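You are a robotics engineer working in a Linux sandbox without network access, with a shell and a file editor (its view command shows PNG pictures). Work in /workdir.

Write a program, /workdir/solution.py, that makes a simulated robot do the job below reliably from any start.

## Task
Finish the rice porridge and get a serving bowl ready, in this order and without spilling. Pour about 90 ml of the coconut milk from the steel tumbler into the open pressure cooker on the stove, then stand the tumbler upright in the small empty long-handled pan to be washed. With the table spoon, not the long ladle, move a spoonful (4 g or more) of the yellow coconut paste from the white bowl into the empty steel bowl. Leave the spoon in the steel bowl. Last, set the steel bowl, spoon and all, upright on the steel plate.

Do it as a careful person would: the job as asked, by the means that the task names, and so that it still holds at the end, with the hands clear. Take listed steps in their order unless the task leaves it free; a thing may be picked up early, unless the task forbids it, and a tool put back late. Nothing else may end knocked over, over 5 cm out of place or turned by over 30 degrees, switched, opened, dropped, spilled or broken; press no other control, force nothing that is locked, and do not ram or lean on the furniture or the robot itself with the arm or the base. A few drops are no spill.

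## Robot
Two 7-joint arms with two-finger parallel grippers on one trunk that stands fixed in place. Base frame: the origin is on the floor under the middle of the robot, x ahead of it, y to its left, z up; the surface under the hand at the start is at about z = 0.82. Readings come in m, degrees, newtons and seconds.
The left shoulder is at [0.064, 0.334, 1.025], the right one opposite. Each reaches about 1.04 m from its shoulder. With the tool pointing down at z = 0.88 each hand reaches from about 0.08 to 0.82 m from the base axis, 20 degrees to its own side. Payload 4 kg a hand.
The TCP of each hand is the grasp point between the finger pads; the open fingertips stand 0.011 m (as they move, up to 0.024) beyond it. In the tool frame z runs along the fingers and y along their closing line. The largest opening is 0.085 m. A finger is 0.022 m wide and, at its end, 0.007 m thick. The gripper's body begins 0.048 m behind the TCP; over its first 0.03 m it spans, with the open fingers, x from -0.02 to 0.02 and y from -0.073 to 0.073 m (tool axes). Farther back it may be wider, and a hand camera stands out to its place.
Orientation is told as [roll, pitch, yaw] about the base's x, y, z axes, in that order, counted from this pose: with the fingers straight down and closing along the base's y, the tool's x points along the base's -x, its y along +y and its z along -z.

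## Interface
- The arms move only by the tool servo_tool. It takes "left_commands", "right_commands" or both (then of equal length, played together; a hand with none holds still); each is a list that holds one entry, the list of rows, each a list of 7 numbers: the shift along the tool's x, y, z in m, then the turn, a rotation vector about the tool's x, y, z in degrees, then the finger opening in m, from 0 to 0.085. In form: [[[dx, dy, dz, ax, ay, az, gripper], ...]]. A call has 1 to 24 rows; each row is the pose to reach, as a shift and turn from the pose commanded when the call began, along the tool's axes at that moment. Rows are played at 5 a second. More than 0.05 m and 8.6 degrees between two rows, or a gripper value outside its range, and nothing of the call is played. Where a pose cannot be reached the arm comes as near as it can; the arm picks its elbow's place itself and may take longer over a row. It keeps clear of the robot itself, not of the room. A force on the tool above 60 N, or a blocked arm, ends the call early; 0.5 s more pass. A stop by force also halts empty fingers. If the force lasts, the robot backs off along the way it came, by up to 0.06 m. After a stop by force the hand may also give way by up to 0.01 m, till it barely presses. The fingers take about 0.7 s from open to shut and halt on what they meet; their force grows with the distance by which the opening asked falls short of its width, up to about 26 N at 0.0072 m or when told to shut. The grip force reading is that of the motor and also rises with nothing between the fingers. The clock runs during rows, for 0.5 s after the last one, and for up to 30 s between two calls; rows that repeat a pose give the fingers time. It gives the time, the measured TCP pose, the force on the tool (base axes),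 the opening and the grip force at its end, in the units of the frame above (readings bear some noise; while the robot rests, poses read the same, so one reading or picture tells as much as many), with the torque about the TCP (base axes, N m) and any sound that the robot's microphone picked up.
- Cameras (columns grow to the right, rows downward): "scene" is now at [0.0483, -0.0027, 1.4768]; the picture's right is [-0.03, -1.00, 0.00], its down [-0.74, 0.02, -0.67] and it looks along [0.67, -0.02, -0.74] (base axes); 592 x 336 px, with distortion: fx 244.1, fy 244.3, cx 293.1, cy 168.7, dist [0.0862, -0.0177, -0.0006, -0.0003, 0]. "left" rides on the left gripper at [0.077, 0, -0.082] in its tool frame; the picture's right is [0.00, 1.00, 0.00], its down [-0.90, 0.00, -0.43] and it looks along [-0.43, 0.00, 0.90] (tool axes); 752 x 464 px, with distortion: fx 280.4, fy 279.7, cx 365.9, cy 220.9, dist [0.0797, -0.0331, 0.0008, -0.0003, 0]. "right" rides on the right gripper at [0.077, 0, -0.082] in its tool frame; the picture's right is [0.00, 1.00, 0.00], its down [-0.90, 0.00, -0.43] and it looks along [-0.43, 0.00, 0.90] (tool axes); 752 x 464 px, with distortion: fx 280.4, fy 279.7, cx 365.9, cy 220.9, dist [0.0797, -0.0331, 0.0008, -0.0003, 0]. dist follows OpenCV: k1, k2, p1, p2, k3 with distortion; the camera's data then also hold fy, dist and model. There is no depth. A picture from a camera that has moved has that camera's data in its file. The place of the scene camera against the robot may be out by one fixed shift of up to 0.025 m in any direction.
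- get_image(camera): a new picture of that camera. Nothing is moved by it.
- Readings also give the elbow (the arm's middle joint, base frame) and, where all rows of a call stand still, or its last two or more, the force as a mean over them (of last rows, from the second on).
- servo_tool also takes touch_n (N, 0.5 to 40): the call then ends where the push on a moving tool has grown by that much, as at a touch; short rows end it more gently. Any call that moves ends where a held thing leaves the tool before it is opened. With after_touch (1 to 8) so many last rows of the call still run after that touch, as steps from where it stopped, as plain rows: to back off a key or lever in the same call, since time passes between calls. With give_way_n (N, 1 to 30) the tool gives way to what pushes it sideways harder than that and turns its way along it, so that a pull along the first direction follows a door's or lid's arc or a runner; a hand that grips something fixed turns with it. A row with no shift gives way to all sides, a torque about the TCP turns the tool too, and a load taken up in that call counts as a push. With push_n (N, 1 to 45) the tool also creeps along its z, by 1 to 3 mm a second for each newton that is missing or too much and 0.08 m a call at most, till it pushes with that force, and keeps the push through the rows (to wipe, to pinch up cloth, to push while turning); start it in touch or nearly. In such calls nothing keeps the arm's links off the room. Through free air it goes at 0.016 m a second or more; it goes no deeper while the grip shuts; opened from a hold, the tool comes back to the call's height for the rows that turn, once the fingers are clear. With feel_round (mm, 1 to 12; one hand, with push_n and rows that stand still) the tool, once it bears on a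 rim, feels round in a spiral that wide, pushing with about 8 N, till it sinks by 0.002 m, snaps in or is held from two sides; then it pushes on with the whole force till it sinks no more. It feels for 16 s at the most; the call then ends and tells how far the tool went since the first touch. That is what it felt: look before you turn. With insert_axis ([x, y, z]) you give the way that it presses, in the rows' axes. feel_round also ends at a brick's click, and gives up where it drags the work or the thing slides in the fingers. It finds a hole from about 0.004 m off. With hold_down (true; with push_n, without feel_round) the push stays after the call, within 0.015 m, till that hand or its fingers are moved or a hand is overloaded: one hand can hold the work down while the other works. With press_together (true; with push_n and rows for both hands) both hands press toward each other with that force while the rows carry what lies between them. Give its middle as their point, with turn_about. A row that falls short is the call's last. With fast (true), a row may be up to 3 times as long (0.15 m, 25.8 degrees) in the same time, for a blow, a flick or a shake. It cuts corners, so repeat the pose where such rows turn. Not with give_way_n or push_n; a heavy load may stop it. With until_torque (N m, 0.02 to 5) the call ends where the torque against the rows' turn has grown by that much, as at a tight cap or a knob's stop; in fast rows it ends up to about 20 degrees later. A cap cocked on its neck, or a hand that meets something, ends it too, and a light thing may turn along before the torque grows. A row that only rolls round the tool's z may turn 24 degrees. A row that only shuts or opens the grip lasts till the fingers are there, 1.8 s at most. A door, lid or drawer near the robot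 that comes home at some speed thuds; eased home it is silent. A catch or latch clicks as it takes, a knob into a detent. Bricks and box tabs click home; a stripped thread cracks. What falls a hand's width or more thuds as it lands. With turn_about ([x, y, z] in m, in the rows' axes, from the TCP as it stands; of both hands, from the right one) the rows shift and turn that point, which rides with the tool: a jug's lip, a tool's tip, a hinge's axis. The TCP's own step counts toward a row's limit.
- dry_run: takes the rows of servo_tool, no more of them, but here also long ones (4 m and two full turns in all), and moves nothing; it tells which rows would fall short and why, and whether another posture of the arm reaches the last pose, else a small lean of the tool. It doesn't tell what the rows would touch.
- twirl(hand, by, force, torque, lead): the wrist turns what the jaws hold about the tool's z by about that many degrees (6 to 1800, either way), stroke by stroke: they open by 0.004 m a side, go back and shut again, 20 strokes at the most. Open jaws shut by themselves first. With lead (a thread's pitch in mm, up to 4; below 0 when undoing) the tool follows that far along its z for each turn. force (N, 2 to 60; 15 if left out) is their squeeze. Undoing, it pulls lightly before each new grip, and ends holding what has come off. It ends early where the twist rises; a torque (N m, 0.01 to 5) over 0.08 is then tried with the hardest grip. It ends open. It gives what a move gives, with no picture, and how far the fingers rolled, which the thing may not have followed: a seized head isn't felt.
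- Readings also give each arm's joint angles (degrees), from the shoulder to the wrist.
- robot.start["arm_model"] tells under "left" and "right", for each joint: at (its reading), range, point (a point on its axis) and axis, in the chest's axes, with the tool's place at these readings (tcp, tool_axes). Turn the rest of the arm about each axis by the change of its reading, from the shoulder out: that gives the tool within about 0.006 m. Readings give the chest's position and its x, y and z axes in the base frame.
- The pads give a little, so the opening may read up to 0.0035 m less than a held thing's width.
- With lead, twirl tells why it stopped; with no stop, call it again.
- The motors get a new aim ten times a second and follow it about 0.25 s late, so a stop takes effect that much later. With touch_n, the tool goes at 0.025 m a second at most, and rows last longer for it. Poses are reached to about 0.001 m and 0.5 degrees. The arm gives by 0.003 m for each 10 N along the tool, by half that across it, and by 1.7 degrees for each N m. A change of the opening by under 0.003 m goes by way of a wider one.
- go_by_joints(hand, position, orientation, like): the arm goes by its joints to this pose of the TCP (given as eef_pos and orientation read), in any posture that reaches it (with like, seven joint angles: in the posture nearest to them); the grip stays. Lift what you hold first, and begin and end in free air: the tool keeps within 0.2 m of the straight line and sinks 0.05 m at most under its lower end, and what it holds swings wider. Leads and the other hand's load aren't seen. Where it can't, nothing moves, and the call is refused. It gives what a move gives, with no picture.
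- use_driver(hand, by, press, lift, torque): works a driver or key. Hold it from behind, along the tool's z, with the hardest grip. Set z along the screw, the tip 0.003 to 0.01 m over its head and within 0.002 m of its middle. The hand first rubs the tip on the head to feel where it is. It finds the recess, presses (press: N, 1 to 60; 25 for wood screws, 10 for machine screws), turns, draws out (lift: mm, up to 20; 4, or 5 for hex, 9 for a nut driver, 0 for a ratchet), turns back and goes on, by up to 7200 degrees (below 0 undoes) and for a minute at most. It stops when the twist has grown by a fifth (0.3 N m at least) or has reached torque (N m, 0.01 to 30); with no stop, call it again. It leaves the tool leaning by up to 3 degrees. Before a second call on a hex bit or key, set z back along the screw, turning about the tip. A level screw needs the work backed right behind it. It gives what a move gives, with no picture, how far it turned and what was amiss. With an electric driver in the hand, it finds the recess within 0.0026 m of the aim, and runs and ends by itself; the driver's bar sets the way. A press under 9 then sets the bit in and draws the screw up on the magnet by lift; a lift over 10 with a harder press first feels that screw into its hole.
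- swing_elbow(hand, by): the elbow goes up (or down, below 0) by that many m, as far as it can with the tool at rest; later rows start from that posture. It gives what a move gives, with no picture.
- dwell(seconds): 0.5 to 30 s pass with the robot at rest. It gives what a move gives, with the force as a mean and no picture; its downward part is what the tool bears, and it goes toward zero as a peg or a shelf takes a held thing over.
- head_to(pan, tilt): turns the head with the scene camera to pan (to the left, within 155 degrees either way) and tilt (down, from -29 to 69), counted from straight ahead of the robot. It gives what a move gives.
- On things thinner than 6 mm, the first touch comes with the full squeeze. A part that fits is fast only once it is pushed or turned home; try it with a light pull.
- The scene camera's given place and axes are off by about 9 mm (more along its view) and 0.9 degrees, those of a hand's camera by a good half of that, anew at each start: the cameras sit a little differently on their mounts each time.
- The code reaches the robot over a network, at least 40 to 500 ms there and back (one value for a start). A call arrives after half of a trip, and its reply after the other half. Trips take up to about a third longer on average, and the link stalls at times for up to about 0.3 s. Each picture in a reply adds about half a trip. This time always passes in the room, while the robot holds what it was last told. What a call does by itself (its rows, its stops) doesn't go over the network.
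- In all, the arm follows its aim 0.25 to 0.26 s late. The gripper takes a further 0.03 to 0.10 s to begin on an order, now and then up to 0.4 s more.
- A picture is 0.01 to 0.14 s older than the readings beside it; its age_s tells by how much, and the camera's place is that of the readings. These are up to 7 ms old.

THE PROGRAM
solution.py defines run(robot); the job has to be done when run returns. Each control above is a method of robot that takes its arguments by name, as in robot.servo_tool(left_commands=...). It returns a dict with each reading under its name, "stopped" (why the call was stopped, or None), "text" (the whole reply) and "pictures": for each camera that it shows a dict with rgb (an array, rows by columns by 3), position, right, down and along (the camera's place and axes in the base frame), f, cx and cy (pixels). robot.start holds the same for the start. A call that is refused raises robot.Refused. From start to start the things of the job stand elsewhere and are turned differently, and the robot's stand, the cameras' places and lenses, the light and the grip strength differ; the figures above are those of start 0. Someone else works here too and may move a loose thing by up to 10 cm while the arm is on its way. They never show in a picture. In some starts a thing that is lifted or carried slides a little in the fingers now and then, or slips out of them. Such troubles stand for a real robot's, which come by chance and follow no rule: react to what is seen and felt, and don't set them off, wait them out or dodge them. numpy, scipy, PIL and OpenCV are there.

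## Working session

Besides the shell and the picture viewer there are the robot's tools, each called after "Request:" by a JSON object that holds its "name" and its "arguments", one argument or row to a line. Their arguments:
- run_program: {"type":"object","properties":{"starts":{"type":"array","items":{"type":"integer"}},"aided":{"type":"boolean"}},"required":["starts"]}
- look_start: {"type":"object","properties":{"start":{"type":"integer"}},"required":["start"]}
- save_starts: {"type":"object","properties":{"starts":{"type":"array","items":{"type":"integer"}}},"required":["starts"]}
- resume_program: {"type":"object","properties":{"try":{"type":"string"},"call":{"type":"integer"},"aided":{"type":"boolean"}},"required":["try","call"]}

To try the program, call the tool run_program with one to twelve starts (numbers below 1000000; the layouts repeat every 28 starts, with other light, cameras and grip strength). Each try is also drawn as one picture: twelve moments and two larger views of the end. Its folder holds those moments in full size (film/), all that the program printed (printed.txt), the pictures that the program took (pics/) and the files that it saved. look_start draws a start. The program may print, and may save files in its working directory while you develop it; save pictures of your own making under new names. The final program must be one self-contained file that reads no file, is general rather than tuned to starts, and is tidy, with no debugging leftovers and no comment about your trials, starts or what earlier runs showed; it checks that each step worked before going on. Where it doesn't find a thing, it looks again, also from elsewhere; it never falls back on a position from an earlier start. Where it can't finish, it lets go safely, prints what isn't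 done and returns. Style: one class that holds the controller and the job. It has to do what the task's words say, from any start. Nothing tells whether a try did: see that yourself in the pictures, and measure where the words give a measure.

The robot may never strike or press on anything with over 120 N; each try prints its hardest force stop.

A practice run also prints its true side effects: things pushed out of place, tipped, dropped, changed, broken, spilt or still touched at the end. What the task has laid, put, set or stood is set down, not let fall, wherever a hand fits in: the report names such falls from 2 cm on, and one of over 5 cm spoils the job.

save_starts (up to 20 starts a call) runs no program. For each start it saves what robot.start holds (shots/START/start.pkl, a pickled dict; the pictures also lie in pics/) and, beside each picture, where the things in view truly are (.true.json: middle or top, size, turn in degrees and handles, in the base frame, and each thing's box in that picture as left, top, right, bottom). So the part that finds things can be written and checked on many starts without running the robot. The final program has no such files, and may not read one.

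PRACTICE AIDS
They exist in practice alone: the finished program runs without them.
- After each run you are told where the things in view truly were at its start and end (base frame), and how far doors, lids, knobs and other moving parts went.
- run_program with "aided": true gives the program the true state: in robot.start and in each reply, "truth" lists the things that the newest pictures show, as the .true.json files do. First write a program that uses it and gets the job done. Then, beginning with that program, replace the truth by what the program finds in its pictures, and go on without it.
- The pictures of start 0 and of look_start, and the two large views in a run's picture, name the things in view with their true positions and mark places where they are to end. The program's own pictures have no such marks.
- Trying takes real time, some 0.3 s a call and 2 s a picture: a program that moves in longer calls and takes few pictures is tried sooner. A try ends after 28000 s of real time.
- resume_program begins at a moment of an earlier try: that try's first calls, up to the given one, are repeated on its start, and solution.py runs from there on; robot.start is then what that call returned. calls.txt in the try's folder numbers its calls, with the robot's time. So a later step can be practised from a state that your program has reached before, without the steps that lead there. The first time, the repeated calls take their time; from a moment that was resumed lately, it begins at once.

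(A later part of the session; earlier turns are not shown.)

View /workdir/out/m1.png

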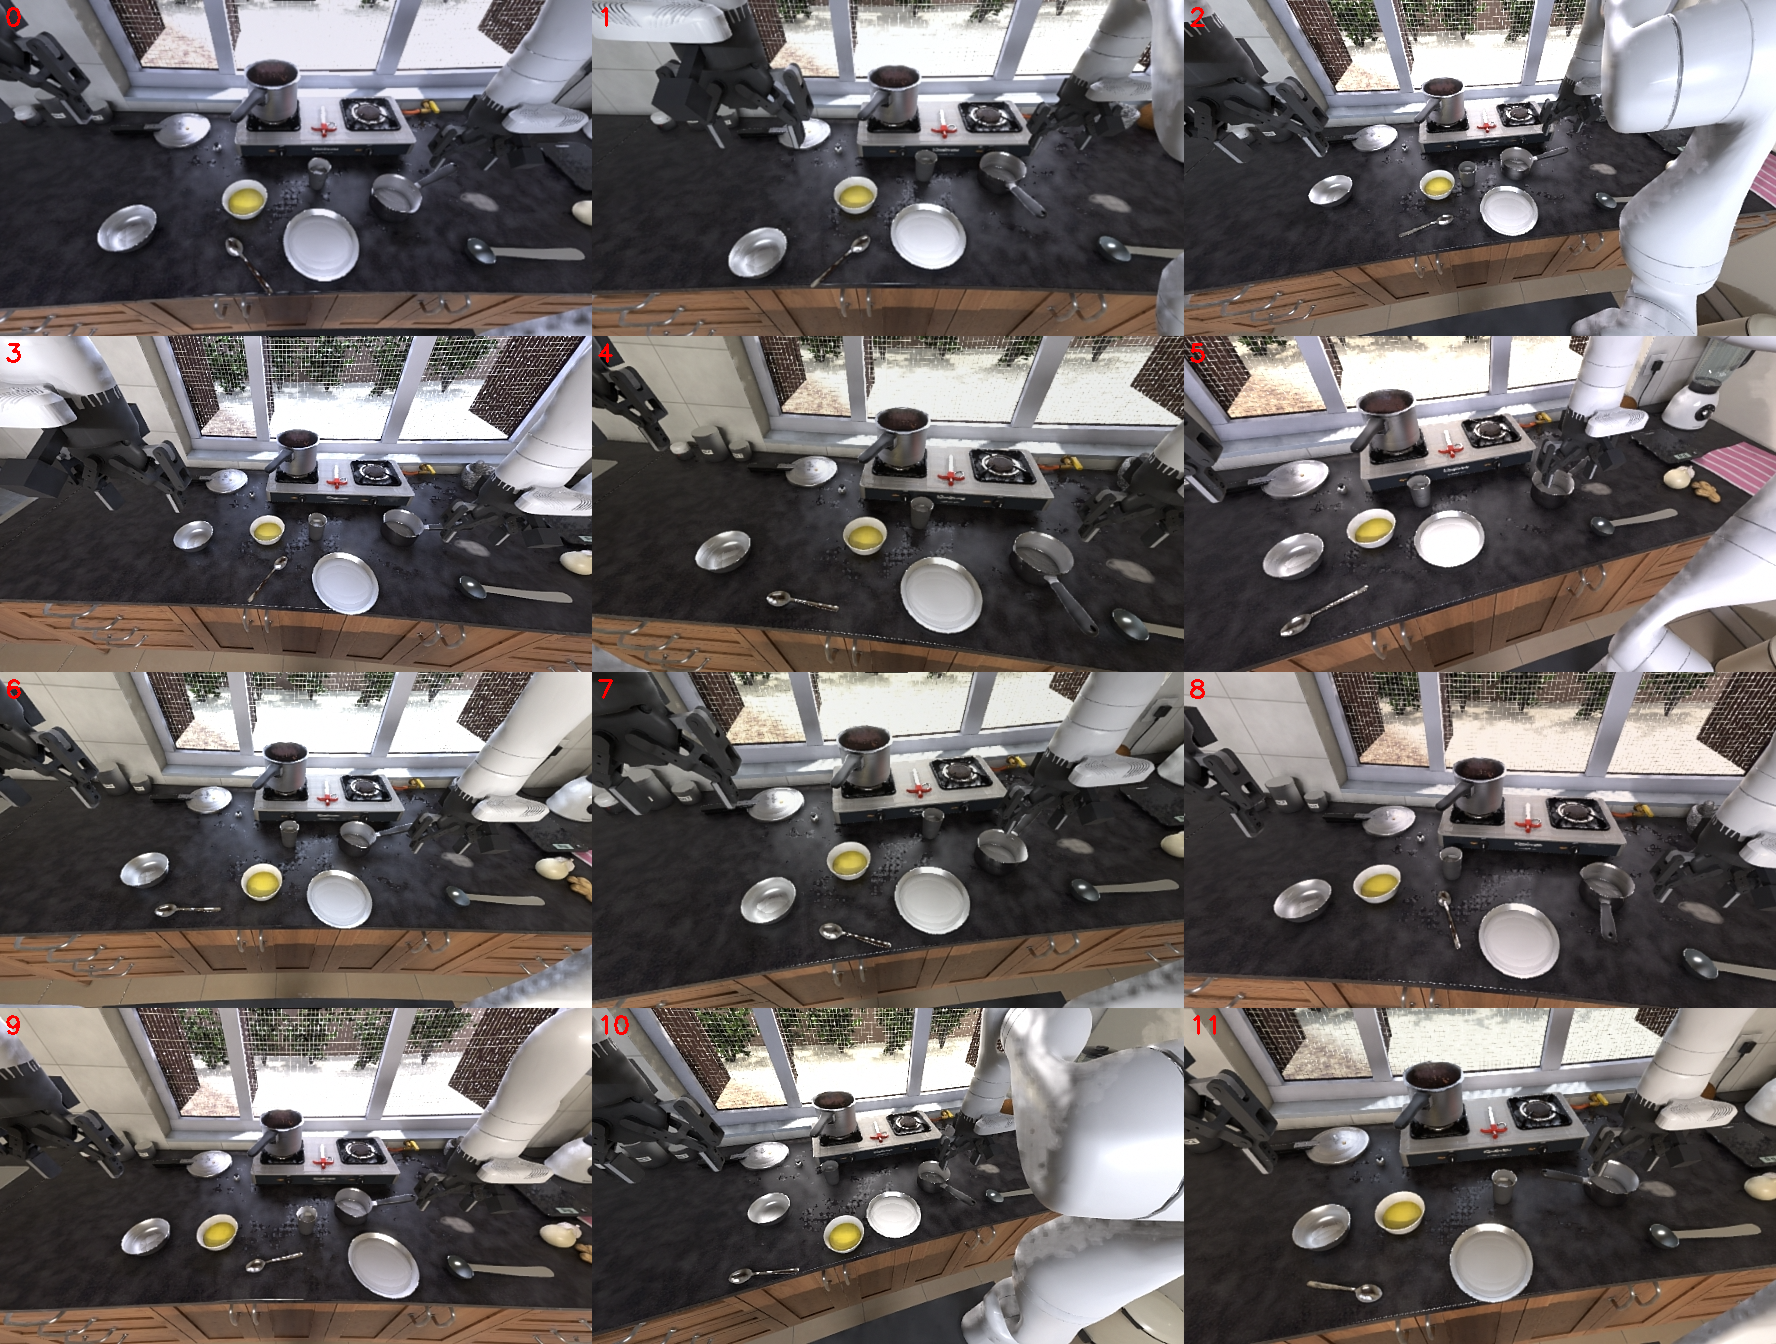

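```bash
cd /workdir; cat > dev/kin.py <<'E'
import numpy as np, pickle
from scipy.spatial.transform import Rotation as Rot
R0=np.diag([-1.,1.,-1.])
def rot(axis,deg):
    a=np.asarray(axis,float); a=a/np.linalg.norm(a); t=np.radians(deg)
    K=np.array([[0,-a[2],a[1]],[a[2],0,-a[0]],[-a[1],a[0],0]])
    return np.eye(3)+np.sin(t)*K+(1-np.cos(t))*K@K
X,Y,Z=np.eye(3)
class Arm:
    def __init__(s,m,chest):
        s.at=np.array(m['at']); s.rng=np.array(m['range']); s.pt=np.array(m['point'])+chest
        s.ax=np.array(m['axis']); s.ax/=np.linalg.norm(s.ax,axis=1)[:,None]
        s.tcp=np.array(m['tcp'])+chest; s.R=np.array(m['tool_axes']).T
    def fk(s,q):
        R=np.eye(3); t=np.zeros(3); P=[];A=[]
        for i in range(7):
            P.append(R@s.pt[i]+t); A.append(R@s.ax[i])
            r=rot(s.ax[i],q[i]-s.at[i])
            t=t+R@(s.pt[i]-r@s.pt[i]); R=R@r
        return R@s.tcp+t,R@s.R,np.array(P),np.array(A)
    def ik(s,p,R,q,n=60,margin=3):
        q=np.array(q,float)
        for _ in range(n):
            tp,tR,P,A=s.fk(q)
            e=np.r_[p-tp,0.3*Rot.from_matrix(R@tR.T).as_rotvec()]
            if np.linalg.norm(e)<3e-4: return q,0
            J=np.vstack([np.cross(A,tp-P).T,0.3*A.T])
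            free=np.ones(7)
            for k in range(3):
                Jf=J*free
                dq=np.degrees(Jf.T@np.linalg.solve(Jf@Jf.T+1e-4*np.eye(6),e))
                m=np.abs(dq).max()
                if m>15: dq*=15/m
                hit=((q+dq<s.rng[:,0]+margin)|(q+dq>s.rng[:,1]-margin))&(free>0)
                if not hit.any(): break
                free[hit]=0
            q=np.clip(q+dq,s.rng[:,0]+margin,s.rng[:,1]-margin)
        return q,np.linalg.norm(e)
def arms(i=0):
    d=pickle.load(open(f'/workdir/shots/{i}/start.pkl','rb'))
    return {h:Arm(d['arm_model'][h],np.array(d['chest position'])) for h in('left','right')},d
E
python3 - <<'E'
import sys; sys.path.insert(0,'/workdir/dev')
from kin import *
np.set_printoptions(precision=3,suppress=True,linewidth=150)
A,d=arms(0)
for h in A:
    p,R,P,ax=A[h].fk(np.zeros(7)); print(h,p,'\n',R,'\n',P,'\n',ax)
for i in range(20):
    _,d=arms(i)
    s=d['pictures']
    print(i,d['left_joint angles'],d['right_joint angles'],[ (s[c]['f'],s[c]['cx'],s[c]['cy']) for c in s])
    for h in A:
        p,R,_,_=A[h].fk(d[h+'_joint angles']); 
        if i<3: print('   ',p-d[h+'_eef_pos'])
E
```

```text
left [0.06  0.329 2.069] 
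 [[-1.  0. -0.]
 [-0. -1.  0.]
 [-0.  0.  1.]] 
 [[0.06  0.33  0.896]
 [0.06  0.335 1.025]
 [0.06  0.342 1.235]
 [0.06  0.335 1.446]
 [0.06  0.329 1.654]
 [0.06  0.329 1.76 ]
 [0.06  0.329 1.927]] 
 [[ 0.  0. -1.]
 [-0.  1.  0.]
 [-0. -0.  1.]
 [-0.  1. -0.]
 [ 0. -0.  1.]
 [-0.  1. -0.]
 [-0.  0.  1.]]
right [ 0.06  -0.329  2.069] 
 [[-1.  0. -0.]
 [-0. -1. -0.]
 [-0. -0.  1.]] 
 [[ 0.06  -0.33   0.896]
 [ 0.06  -0.335  1.025]
 [ 0.06  -0.342  1.235]
 [ 0.06  -0.335  1.446]
 [ 0.06  -0.329  1.654]
 [ 0.06  -0.329  1.76 ]
 [ 0.06  -0.329  1.927]] 
 [[ 0.  0.  1.]
 [-0.  1.  0.]
 [ 0.  0. -1.]
 [-0.  1.  0.]
 [ 0. -0. -1.]
 [-0.  1.  0.]
 [ 0.  0. -1.]]
0 [48.3, -3.1, 42.6, 65.0, 2.4, 117.3, 175.3] [104.3, -27.7, 70.1, 92.9, 26.1, 96.5, 146.7] [(244.1, 293.1, 168.7), (280.4, 365.9, 220.9), (280.4, 365.9, 220.9)]
    [0. 0. 0.]
    [-0. -0. -0.]
1 [23.7, 2.8, -4.3, 59.9, 0.2, 117.3, 152.2] [39.1, 25.0, 66.6, 72.1, -23.0, 96.8, -157.5] [(263.1, 293.1, 168.7), (280.4, 365.9, 220.9), (280.4, 365.9, 220.9)]
    [ 0.    -0.001 -0.   ]
    [ 0. -0. -0.]
2 [30.5, -0.8, 5.7, 63.5, 0.1, 117.3, 155.2] [39.1, 25.0, 66.6, 72.1, -23.0, 96.8, -157.5] [(199.9, 293.1, 168.7), (280.4, 365.9, 220.9), (280.4, 365.9, 220.9)]
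    [-0.  0.  0.]
    [ 0.    -0.    -0.001]
3 [24.2, -5.5, 3.4, 68.0, 0.4, 117.5, 159.3] [104.6, -28.0, 69.9, 92.9, 26.4, 96.7, 146.2] [(209.6, 293.1, 168.7), (280.4, 365.9, 220.9), (280.4, 365.9, 220.9)]
4 [45.0, 3.3, 69.4, 61.3, -3.5, 117.5, -157.3] [104.3, -27.7, 70.1, 92.9, 26.1, 96.5, 146.7] [(257.9, 293.1, 168.7), (280.4, 365.9, 220.9), (280.4, 365.9, 220.9)]
5 [27.8, -0.4, 2.8, 63.1, 0.0, 117.2, 155.0] [112.5, -37.2, 63.7, 92.8, 33.9, 103.2, 134.4] [(263.5, 293.1, 168.7), (280.4, 365.9, 220.9), (280.4, 365.9, 220.9)]
6 [68.8, -5.9, 58.1, 65.6, 5.6, 117.5, 171.7] [115.0, -40.0, 61.6, 92.7, 36.0, 105.5, 130.8] [(218.8, 293.1, 168.7), (280.4, 365.9, 220.9), (280.4, 365.9, 220.9)]
7 [28.6, 3.8, 0.1, 58.8, 0.0, 117.4, 151.5] [104.6, -28.0, 69.9, 92.9, 26.4, 96.7, 146.2] [(243.6, 293.1, 168.7), (280.4, 365.9, 220.9), (280.4, 365.9, 220.9)]
8 [46.8, -6.6, 40.1, 67.5, 4.8, 117.5, 175.3] [104.3, -27.7, 70.1, 92.9, 26.1, 96.5, 146.7] [(268.4, 293.1, 168.7), (280.4, 365.9, 220.9), (280.4, 365.9, 220.9)]
9 [55.5, -5.6, 47.5, 66.3, 4.6, 117.5, 174.0] [104.3, -27.7, 70.1, 92.9, 26.1, 96.5, 146.7] [(209.4, 293.1, 168.7), (280.4, 365.9, 220.9), (280.4, 365.9, 220.9)]
10 [25.8, 2.3, -1.5, 60.4, 0.1, 117.3, 152.7] [-107.8, -17.9, -80.0, 89.9, -17.7, 93.2, -152.7] [(199.4, 293.1, 168.7), (280.4, 365.9, 220.9), (280.4, 365.9, 220.9)]
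11 [82.8, -5.6, 51.1, 66.0, 4.9, 117.5, 150.5] [112.5, -37.2, 63.7, 92.8, 33.9, 103.2, 134.4] [(270.7, 293.1, 168.7), (280.4, 365.9, 220.9), (280.4, 365.9, 220.9)]
12 [19.2, 4.7, 38.1, 58.7, -3.3, 117.5, -162.7] [104.3, -27.7, 70.1, 92.9, 26.1, 96.5, 146.7] [(227.4, 293.1, 168.7), (280.4, 365.9, 220.9), (280.4, 365.9, 220.9)]
13 [26.6, 0.2, 1.2, 62.5, 0.0, 117.2, 154.6] [104.6, -28.0, 69.9, 92.9, 26.4, 96.7, 146.2] [(205.9, 293.1, 168.7), (280.4, 365.9, 220.9), (280.4, 365.9, 220.9)]
14 [42.3, -5.7, 17.8, 67.9, 2.0, 117.5, 156.4] [39.1, 25.0, 66.6, 72.1, -23.0, 96.8, -157.5] [(218.9, 293.1, 168.7), (280.4, 365.9, 220.9), (280.4, 365.9, 220.9)]
15 [44.9, -5.8, 19.9, 67.9, 2.2, 117.5, 155.9] [39.1, 25.0, 66.6, 72.1, -23.0, 96.8, -157.5] [(223.4, 293.1, 168.7), (280.4, 365.9, 220.9), (280.4, 365.9, 220.9)]
16 [36.5, -0.8, 11.5, 63.6, 0.2, 117.2, 155.0] [-107.8, -17.9, -80.0, 89.9, -17.7, 93.2, -152.7] [(201.3, 293.1, 168.7), (280.4, 365.9, 220.9), (280.4, 365.9, 220.9)]
17 [22.8, 3.9, -6.4, 58.7, 0.5, 117.4, 151.0] [112.5, -37.2, 63.7, 92.8, 33.9, 103.2, 134.4] [(217.0, 293.1, 168.7), (280.4, 365.9, 220.9), (280.4, 365.9, 220.9)]
18 [55.3, -5.9, 28.3, 67.6, 3.1, 117.5, 154.2] [79.7, 20.9, 111.0, 92.9, -19.5, 94.6, -149.0] [(199.7, 293.1, 168.7), (280.4, 365.9, 220.9), (280.4, 365.9, 220.9)]
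19 [21.2, -6.3, 1.5, 68.7, 0.2, 117.5, 160.4] [115.0, -40.0, 61.6, 92.7, 36.0, 105.5, 130.8] [(229.5, 293.1, 168.7), (280.4, 365.9, 220.9), (280.4, 365.9, 220.9)]
```

```bash
cd /workdir; cat > dev/base.py <<'E'
import numpy as np, pickle, cv2, time
from scipy.spatial.transform import Rotation
np.set_printoptions(precision=4,suppress=True,linewidth=170)
X,Y,Z=np.eye(3)
DOWN=np.diag([-1.,1.,-1.])
def rot(axis,deg):
    a=np.asarray(axis,float)
    return Rotation.from_rotvec(a/np.linalg.norm(a)*deg,degrees=True).as_matrix()
def aim(heading,pitch,roll=0.):
    return rot(Z,heading)@rot(Y,-pitch)@np.diag([1.,-1.,-1.])@rot(Z,roll)
def flat(deg): return np.array([np.cos(np.radians(deg)),np.sin(np.radians(deg)),0.])
def bearing(v): return np.degrees(np.arctan2(v[1],v[0]))
class Base:
    def __init__(s,robot):
        s.robot=robot; s.st=dict(robot.start); s.n=0; s.truth={}
        s.note(robot.start)
        s.grip={h:min(0.085,s.st[h+'_gripper_width']) for h in('left','right')}
    def note(s,r):
        s.st.update(r)
        for t in r.get('truth',[]) or []:
            if 'centre' in t: s.truth[t['name']]=t
        return r
    def pose(s,h):
        return np.array(s.st[h+'_eef_pos']),Rotation.from_euler('xyz',s.st[h+'_orientation'],degrees=True).as_matrix()@DOWN
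    def rows(s,h,poses):
        p0,R0=s.pose(h)
        return [[*map(float,R0.T@(p-p0)),*map(float,Rotation.from_matrix(R0.T@R).as_rotvec(degrees=True)),float(s.grip[h])] for p,R in poses]
    def play(s,h,poses,**kw):
        for i in range(0,len(poses),24):
            r=s.note(s.robot.servo_tool(**{h+'_commands':[s.rows(h,poses[i:i+24])]},**kw))
            if r['stopped']: print('stopped',r['stopped']); break
        return r
    def line(s,a,b,step=0.04,turn=7.):
        rv=Rotation.from_matrix(b[1]@a[1].T).as_rotvec()
        n=max(1,int(np.ceil(max(np.linalg.norm(b[0]-a[0])/step,np.degrees(np.linalg.norm(rv))/turn))))
        return [(a[0]+(b[0]-a[0])*k/n,Rotation.from_rotvec(rv*k/n).as_matrix()@a[1]) for k in range(1,n+1)]
    def move(s,h,p,R=None,step=0.04,turn=7.,**kw):
        a=s.pose(h); R=a[1] if R is None else R
        r=s.play(h,s.line(a,(np.array(p,float),R),step,turn),**kw)
        q=s.pose(h)
        e=np.linalg.norm(q[0]-p); ea=np.degrees(Rotation.from_matrix(q[1]@R.T).magnitude())
        if e>0.003 or ea>1.5: print('short',h,e,ea,s.st[h+'_joint angles'])
        return r
    def jump(s,h,p,R,like):
        o=Rotation.from_matrix(R@DOWN.T).as_euler('xyz',degrees=True)
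        return s.note(s.robot.go_by_joints(hand=h,position=[float(v) for v in p],orientation=[float(v) for v in o],like=like))
    def fingers(s,h,w,n=1):
        s.grip[h]=w
        return s.note(s.robot.servo_tool(**{h+'_commands':[[[0,0,0,0,0,0,w]]*n]}))
    def shot(s,cam,name=None):
        r=s.note(s.robot.get_image(camera=cam))
        if name:
            pickle.dump({k:v for k,v in r.items()},open(f'{name}.pkl','wb'))
        return r['pictures'][cam]
    def T(s,name): return np.array(s.truth[[k for k in s.truth if k.startswith(name)][0]]['centre'])
E
cat > dev/e1.py <<'E'
def run(robot):
    b=Base(robot)
    print(robot.start['truth'])
    t=b.T('tumbler'); c=b.T('pressure'); pan=b.T('milk pan'); sp=b.T('spoon'); wb=b.T('white'); sb=b.T('steel bowl'); pl=b.T('steel plate')
    r=b.jump('right',[0.5,-0.33,1.12],aim(0,25),[0,10,0,100,0,50,0]); print(r['text'])
    r=b.jump('left',[0.5,0.33,1.12],aim(0,25),[0,10,0,100,0,50,0]); print(r['text'])
    print(robot.dry_run(right_commands=[[[0,0,0.1,0,0,0,0.085],[0.9,0,0.1,0,0,0,0.085]]]))
    def view(h,target,dist,heading,pitch,name):
        R=aim(heading,pitch)
        along=R@np.array([-0.43,0,0.903]); cam=target-along*dist+R@X*0.15*dist*0
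        p=cam-R@np.array([0.077,0,-0.082])
        r=b.move(h,p,R)
        print(name,p,list(r['pictures']),b.st[h+'_joint angles'],b.st['time'])
        b.shot(h,name)
    b.shot('scene','scene')
    view('right',np.array([0.479,-0.326,0.86]),0.25,0,25,'pan_top')
    view('right',np.array([0.479,-0.326,0.86]),0.22,20,55,'pan_side')
    view('right',t+[0,0,0.04],0.25,25,25,'tum_top0')
    view('right',t+[0,0,0.04],0.16,25,25,'tum_top')
    view('right',t,0.20,25,50,'tum_50')
    view('right',t,0.24,25,75,'tum_75')
    b.move('right',[0.55,-0.1,1.2])
    view('right',np.array([0.8,0.05,1.07]),0.25,25,60,'cook')
    view('right',np.array([0.8,0.05,1.07]),0.22,25,35,'cook_top')
    b.move('right',[0.5,-0.33,1.15],aim(0,25))
    view('right',pl,0.25,25,25,'plate')
    b.move('right',[0.5,-0.4,1.15],aim(0,25))
    view('left',sb,0.2,0,25,'sb_top')
    view('left',sb,0.22,0,50,'sb_side')
    view('left',wb+[0,0,0.0],0.25,-20,25,'wb_top0')
    view('left',wb,0.18,-20,25,'wb_top')
    view('left',wb,0.22,-20,60,'wb_side')
    view('left',sp,0.22,-48,15,'sp_top')
    view('left',sp,0.18,-48,40,'sp_side')
    for k in range(3):
        print(b.note(robot.dwell(seconds=10))['text'])
E
cat dev/base.py dev/e1.py > solution.py
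```

```text
(no output)
```

Request:
{"name": "run_program", "arguments": {
  "starts": [0],
  "aided": true
}}

```text
start 0: the program ran to its end; ended at 93 s after 42 calls; force stops 0; side effects: none; picture: runs/002_start0/film.png
truly, at the start (base frame, m): tumbler of coconut milk middle [0.566, -0.1, 0.866], turned -60.0 degrees; pressure cooker middle [0.793, 0.058, 1.003], turned -90.0 degrees; milk pan middle [0.504, -0.397, 0.869], turned -68.0 degrees; spoon middle [0.293, 0.108, 0.829], turned 42.0 degrees; white bowl of coconut paste middle [0.475, 0.13, 0.85], turned -83.0 degrees; steel bowl middle [0.391, 0.43, 0.845], turned -174.0 degrees; steel plate top [0.35, -0.09, 0.821], turned -90.0 degrees; ladle middle [0.318, -0.627, 0.825], turned -89.0 degrees; right burner knob middle [0.666, -0.291, 0.873], turned to 0.0 degrees (shut 0.0, open 180.0); steel plate middle [0.35, -0.09, 0.83], turned -90.0 degrees
truly, at the end (base frame, m): tumbler of coconut milk middle [0.566, -0.1, 0.866], turned -60.0 degrees; pressure cooker middle [0.793, 0.058, 1.003], turned -90.0 degrees; milk pan middle [0.542, -0.326, 0.869], turned -65.0 degrees; spoon middle [0.293, 0.108, 0.829], turned 42.0 degrees; white bowl of coconut paste middle [0.475, 0.13, 0.85], turned -83.0 degrees; steel bowl middle [0.391, 0.43, 0.845], turned -174.0 degrees; steel plate top [0.35, -0.09, 0.821], turned -90.0 degrees; steel plate middle [0.35, -0.09, 0.83], turned -90.0 degrees; right burner knob middle [0.666, -0.291, 0.873], turned to 0.0 degrees (shut 0.0, open 180.0); left burner knob middle [0.666, 0.02, 0.873], turned to 0.0 degrees (shut 0.0, open 180.0); ladle middle [0.318, -0.627, 0.825], turned -89.0 degrees; lighter button middle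 [0.717, -0.132, 0.916], slid to -0.0 (shut 0.0, open 0.014); right burner head middle [0.843, -0.321, 0.914], turned -90.0 degrees; right pan support middle [0.843, -0.321, 0.919], turned -90.0 degrees; gas lighter middle [0.805, -0.139, 0.915], turned -94.0 degrees
truly, parts that move: right burner knob turns from 0 (shut) to 180 (open) degrees: 0 at the start, 0 to 0 on the way, 0 at the end; lighter button slides from 0 (shut) to 14 (open) mm: -0 at the start, -0 to -0 on the way, -0 at the end; left burner knob turns from 0 (shut) to 180 (open) degrees: 0 at the start, 0 to 0 on the way, 0 at the end; top left drawer unit drawer slides from 0 (shut) to 475 (open) mm: 0 at the start, 0 to 0 on the way, 0 at the end
.6]
sp_side [0.2586 0.1462 0.891 ] [] [58.2, -6.2, 17.7, 144.7, -4.4, 16.9, 11.6] 61.0
time: 71.7
left_eef_pos: [0.2756, 0.1292, 0.9253]
left_orientation: [0.0, 24.4, 132.1]
left_force: [-0.4, 0.2, 0.2]
left_mean force: [0.1, -0.03, 0.05]
left_ft_torque: [0.03, 0.01, 0.0]
left_gripper_width: 0.0852
left_grasp_force: 0.1
left_joint angles: [58.4, -6.2, 17.9, 144.7, -4.4, 17.0, 11.6]
left_elbow: [0.0421, 0.3705, 1.4432]
right_eef_pos: [0.4993, -0.3977, 1.1519]
right_orientation: [0.5, 25.0, -179.6]
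right_force: [0.4, -0.4, 0.0]
right_mean force: [0.0, -0.01, -0.06]
right_ft_torque: [0.02, 0.01, 0.01]
right_gripper_width: 0.0853
right_grasp_force: 0.2
right_joint angles: [-1.4, -0.1, 10.9, 92.5, -5.5, 63.2, 14.0]
right_elbow: [0.0577, -0.3354, 1.4441]
chest position: [0.0001, 0.0, 1.0248]
chest axes: [[1.0, 0.0, 0.0], [0.0, 1.0, 0.0], [0.0, 0.0, 1.0]]
head pan, tilt: [-1.5, 47.9]
time: 82.3
left_eef_pos: [0.2757, 0.1292, 0.9253]
left_orientation: [0.0, 24.4, 132.1]
left_force: [0.0, 0.1, -0.5]
left_mean force: [0.02, -0.04, 0.05]
left_ft_torque: [0.0, -0.01, 0.0]
left_gripper_width: 0.0852
left_grasp_force: 0.1
left_joint angles: [58.4, -6.2, 17.9, 144.7, -4.4, 17.0, 11.6]
left_elbow: [0.0421, 0.3705, 1.4432]
right_eef_pos: [0.4993, -0.3977, 1.1519]
right_orientation: [0.5, 25.0, -179.6]
right_force: [0.6, -0.4, 0.2]
right_mean force: [0.02, 0.02, 0.0]
right_ft_torque: [0.0, -0.02, -0.03]
right_gripper_width: 0.0853
right_grasp_force: 0.1
right_joint angles: [-1.4, -0.1, 10.9, 92.5, -5.5, 63.2, 14.0]
right_elbow: [0.0577, -0.3354, 1.4441]
chest position: [0.0001, 0.0, 1.0248]
chest axes: [[1.0, 0.0, 0.0], [0.0, 1.0, 0.0], [0.0, 0.0, 1.0]]
head pan, tilt: [-1.5, 47.9]
time: 92.9
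left_eef_pos: [0.2756, 0.1292, 0.9253]
left_orientation: [0.0, 24.4, 132.1]
left_force: [-0.7, -0.3, 0.5]
left_mean force: [0.03, -0.01, 0.02]
left_ft_torque: [0.01, 0.02, -0.01]
left_gripper_width: 0.0852
left_grasp_force: 0.0
left_joint angles: [58.4, -6.2, 17.9, 144.7, -4.4, 17.0, 11.6]
left_elbow: [0.0421, 0.3705, 1.4432]
right_eef_pos: [0.4993, -0.3977, 1.1519]
right_orientation: [0.5, 25.0, -179.6]
right_force: [0.6, -0.5, 1.2]
right_mean force: [0.02, -0.03, 0.09]
right_ft_torque: [0.01, 0.0, -0.02]
right_gripper_width: 0.0853
right_grasp_force: 0.0
right_joint angles: [-1.4, -0.1, 10.9, 92.5, -5.5, 63.2, 14.0]
right_elbow: [0.0577, -0.3354, 1.4441]
chest position: [0.0001, 0.0, 1.0248]
chest axes: [[1.0, 0.0, 0.0], [0.0, 1.0, 0.0], [0.0, 0.0, 1.0]]
head pan, tilt: [-1.5, 47.9]
```

```bash
cd /workdir; ls runs/002_start0 runs/002_start0/*/ | head -120; cut -c1-400 runs/002_start0/printed.txt | sed -n 1,90p | grep -v -E "^(left|right|chest|head|time)"; head -20 runs/002_start0/calls.txt | cut -c1-200
```

```text
runs/002_start0:
calls.txt
cook.pkl
cook_top.pkl
film
film.png
pan_side.pkl
pan_top.pkl
pics
plate.pkl
printed.txt
sb_side.pkl
sb_top.pkl
scene.pkl
solution.py
sp_side.pkl
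sp_top.pkl
tum_50.pkl
tum_75.pkl
tum_top.pkl
tum_top0.pkl
wb_side.pkl
wb_top.pkl
wb_top0.pkl

runs/002_start0/film/:
00_0s.png
01_8s.png
02_18s.png
03_25s.png
04_30s.png
05_37s.png
06_50s.png
07_56s.png
08_61s.png
09_72s.png
10_93s.png
11_93s.png

runs/002_start0/pics/:
000_left.json
000_left.png
000_right.json
000_right.png
000_scene.json
000_scene.png
006_scene.json
006_scene.png
008_right.json
008_right.png
010_right.json
010_right.png
013_right.json
013_right.png
015_right.json
015_right.png
017_right.json
017_right.png
020_right.json
020_right.png
023_right.json
023_right.png
026_right.json
026_right.png
030_right.json
030_right.png
034_left.json
034_left.png
036_left.json
036_left.png
038_left.json
038_left.png
041_left.json
041_left.png
043_left.json
043_left.png
045_left.json
045_left.png
048_left.json
048_left.png
[{'name': 'tumbler of coconut milk', 'centre': [0.566, -0.1, 0.866], 'size': [0.069, 0.069, 0.092], 'yaw': -60.0, 'tilt': 0, 'foot_top_z': [0.82, 0.912]}, {'name': 'pressure cooker', 'centre': [0.793, 0.058, 1.003], 'size': [0.215, 0.367, 0.14], 'yaw': -90.0, 'tilt': 0, 'foot_top_z': [0.933, 1.073]}, {'name': 'milk pan', 'centre': [0.504, -0.397, 0.869], 'size': [0.288, 0.145, 0.098], 'yaw': -68.0
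{'stopped': None, 'text': 'right hand would fall short: row 2 (row 2: joint 4 at its end (1 is at the shoulder); short by 0.61 m and 0.0 degrees; no clear posture reaches the last pose from here)', 'right hand would fall short': 'row 2 (row 2: joint 4 at its end (1 is at the shoulder); short by 0.61 m and 0.0 degrees; no clear posture reaches the last pose from here)', 'truth': [{'name': 'tumbler 
pan_top [ 0.4459 -0.326   1.0032] [] [6.7, -2.2, 5.8, 122.5, 1.2, 34.7, -2.0] 19.3
short right 0.04041293906814804 17.660747482966553 [50.5, -12.4, 58.9, 145.1, -48.8, 5.3, 68.3]
pan_side [ 0.3987 -0.3552  0.9413] [] [50.5, -12.4, 58.9, 145.1, -48.8, 5.3, 68.3] 21.5
tum_top0 [ 0.536  -0.114   1.0492] [] [27.7, 13.0, 4.4, 96.2, -2.0, 45.9, 2.6] 24.8
short right 0.003752729816551138 0.22360677504512913 [26.4, 18.9, 3.1, 107.4, -3.8, 28.9, 4.3]
tum_top [ 0.5353 -0.1143  0.9592] [] [26.4, 18.9, 3.1, 107.4, -3.8, 28.9, 4.3] 26.9
tum_50 [ 0.5028 -0.1295  0.9363] [] [15.1, 18.5, -10.4, 139.3, -4.4, -27.6, 6.3] 28.9
short right 0.045020957202444804 20.600240096763923 [10.6, 21.7, -16.2, 144.8, -6.5, -40.5, 9.3]
tum_75 [ 0.4542 -0.1521  0.9262] [] [10.6, 21.7, -16.2, 144.8, -6.5, -40.5, 9.3] 30.1
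cook [0.701  0.0038 1.1683] [] [24.7, 21.7, -6.0, 86.3, 26.3, 12.8, -26.3] 34.8
cook_top [0.7524 0.0278 1.1757] [] [26.6, 48.2, -6.5, 18.6, 7.0, 78.4, -3.5] 37.0
short right 0.005236410984634506 0.33844925977025275 [0.5, -0.4, -0.1, 92.7, 0.6, 62.5, -0.8]
short right 0.0039102568490553494 0.23691184390279205 [15.2, -4.3, -31.9, 131.0, 13.9, 30.1, -33.3]
plate [ 0.32   -0.104   0.9732] [] [15.2, -4.3, -31.9, 131.0, 13.9, 30.1, -33.3] 44.0
short right 0.003163858403911299 0.4908684765466345 [-1.4, -0.1, 10.9, 92.5, -5.5, 63.2, 14.0]
sb_top [0.3575 0.43   0.9382] [] [27.2, -7.9, 54.1, 140.9, -14.2, 21.8, 40.2] 49.5
short left 0.03830342691052909 20.900236574499143 [28.4, -11.5, 56.2, 145.0, -15.6, 16.5, 43.5]
sb_side [0.3129 0.43   0.9335] [] [28.4, -11.5, 56.2, 145.0, -15.6, 16.5, 43.5] 50.5
short left 0.0048156770531498 0.2616944217454062 [27.3, 4.4, -0.7, 118.6, 6.8, 32.3, -13.1]
wb_top0 [0.4439 0.1413 0.9932] [] [27.3, 4.4, -0.7, 118.6, 6.8, 32.3, -13.1] 53.6
short left 0.00462606456612322 0.40652434280373645 [29.7, 12.1, 0.7, 125.4, 11.1, 18.3, -18.6]
wb_top [0.4434 0.1415 0.9232] [] [29.7, 12.1, 0.7, 125.4, 11.1, 18.3, -18.6] 55.5
short left 0.03450315124222013 20.500856873773294 [80.6, 11.7, 56.2, 145.1, 22.3, -12.0, -31.6]
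wb_side [0.3883 0.1615 0.9236] [] [80.6, 11.7, 56.2, 145.1, 22.3, -12.0, -31.6] 57.4
sp_top [0.2842 0.1178 0.9462] [] [75.1, -2.7, 32.5, 132.0, 0.3, 35.3, 5.3] 59.6
short left 0.0419975750957007 15.500320607604635 [58.2, -6.2, 17.7, 144.7, -4.4, 16.9, 11.6]
sp_side [0.2586 0.1462 0.891 ] [] [58.2, -6.2, 17.7, 144.7, -4.4, 16.9, 11.6] 61.0
1 8.1 s go_by_joints
2 17.7 s go_by_joints
3 17.8 s dry_run
4 17.8 s get_image
5 19.3 s servo_tool
6 19.4 s get_image
7 21.5 s servo_tool
8 21.6 s get_image
9 24.8 s servo_tool
10 24.9 s get_image
11 26.9 s servo_tool
12 27.0 s get_image
13 28.9 s servo_tool
14 28.9 s get_image
15 30.1 s servo_tool
16 30.1 s get_image
17 32.3 s servo_tool
18 34.8 s servo_tool
19 34.9 s get_image
20 37.0 s servo_tool
```

View /workdir/runs/002_start0/film.png

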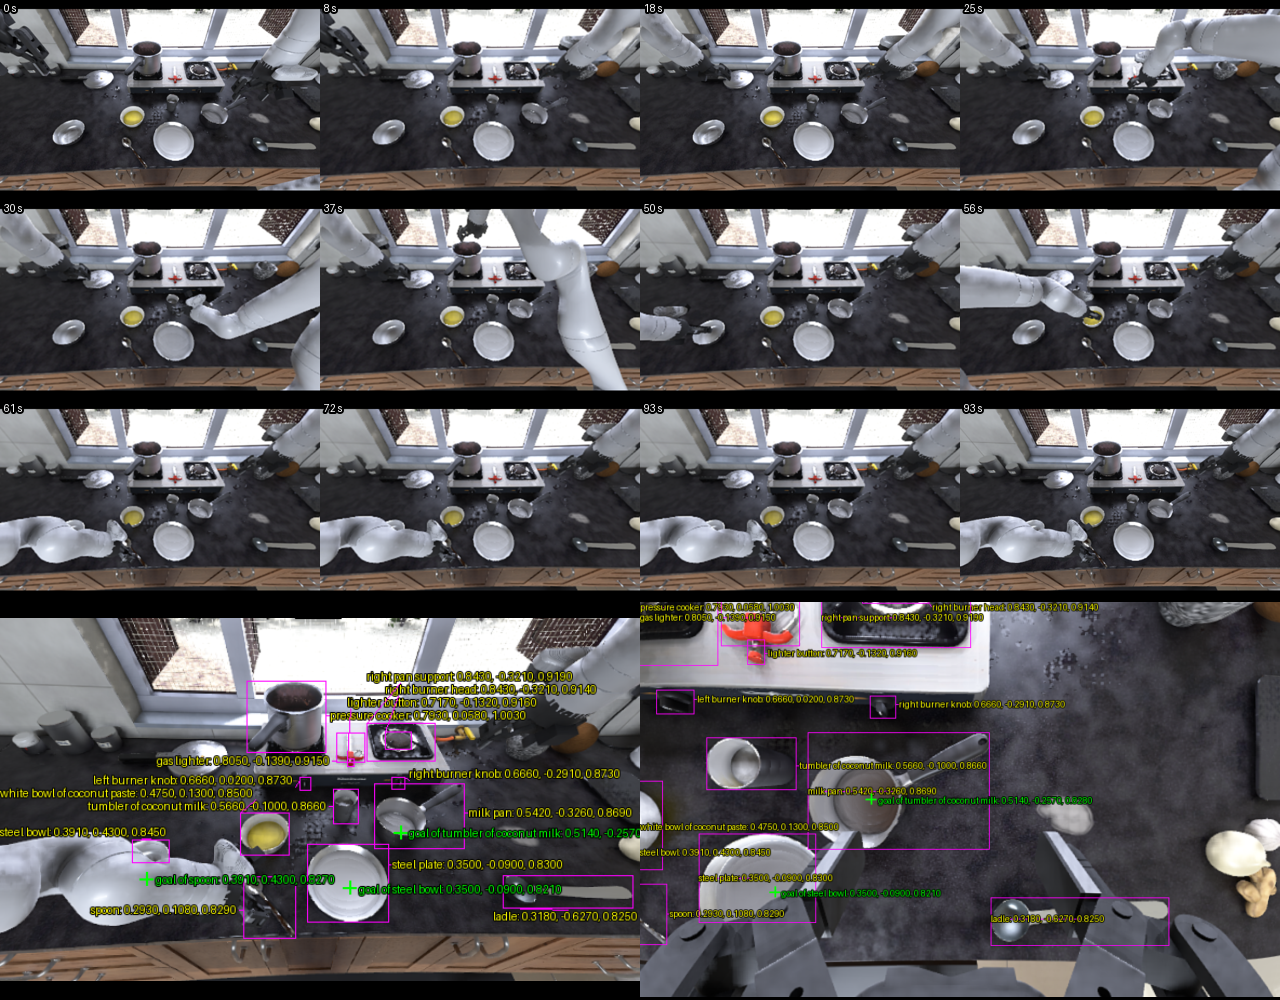

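```bash
cd /workdir; cat > dev/mp.py <<'E'
import pickle,sys,numpy as np,cv2,os
# mp.py out ncols scale files...
out=sys.argv[1]; nc=int(sys.argv[2]); sc=float(sys.argv[3]); ims=[]
for f in sys.argv[4:]:
    if f.endswith('pkl'):
        d=pickle.load(open(f,'rb')); im=list(d['pictures'].values())[0]['rgb'][:,:,::-1].copy()
    else: im=cv2.imread(f)
    im=cv2.resize(im,(int(752*sc),int(464*sc)),interpolation=cv2.INTER_AREA if sc<1 else cv2.INTER_CUBIC)
    cv2.putText(im,os.path.basename(f)[:-4],(5,20),0,0.6,(0,0,255),2); ims.append(im)
while len(ims)%nc: ims.append(np.zeros_like(ims[0]))
cv2.imwrite(out,np.vstack([np.hstack(ims[i:i+nc]) for i in range(0,len(ims),nc)]))
E
R=runs/002_start0; python3 dev/mp.py out/a.png 2 1 $R/{tum_top0,tum_top,tum_50,tum_75,cook,cook_top}.pkl;  python3 dev/mp.py out/b.png 2 1 $R/{pan_top,pan_side,plate,sb_top,wb_top,sp_top}.pkl
```

```text
(no output)
```

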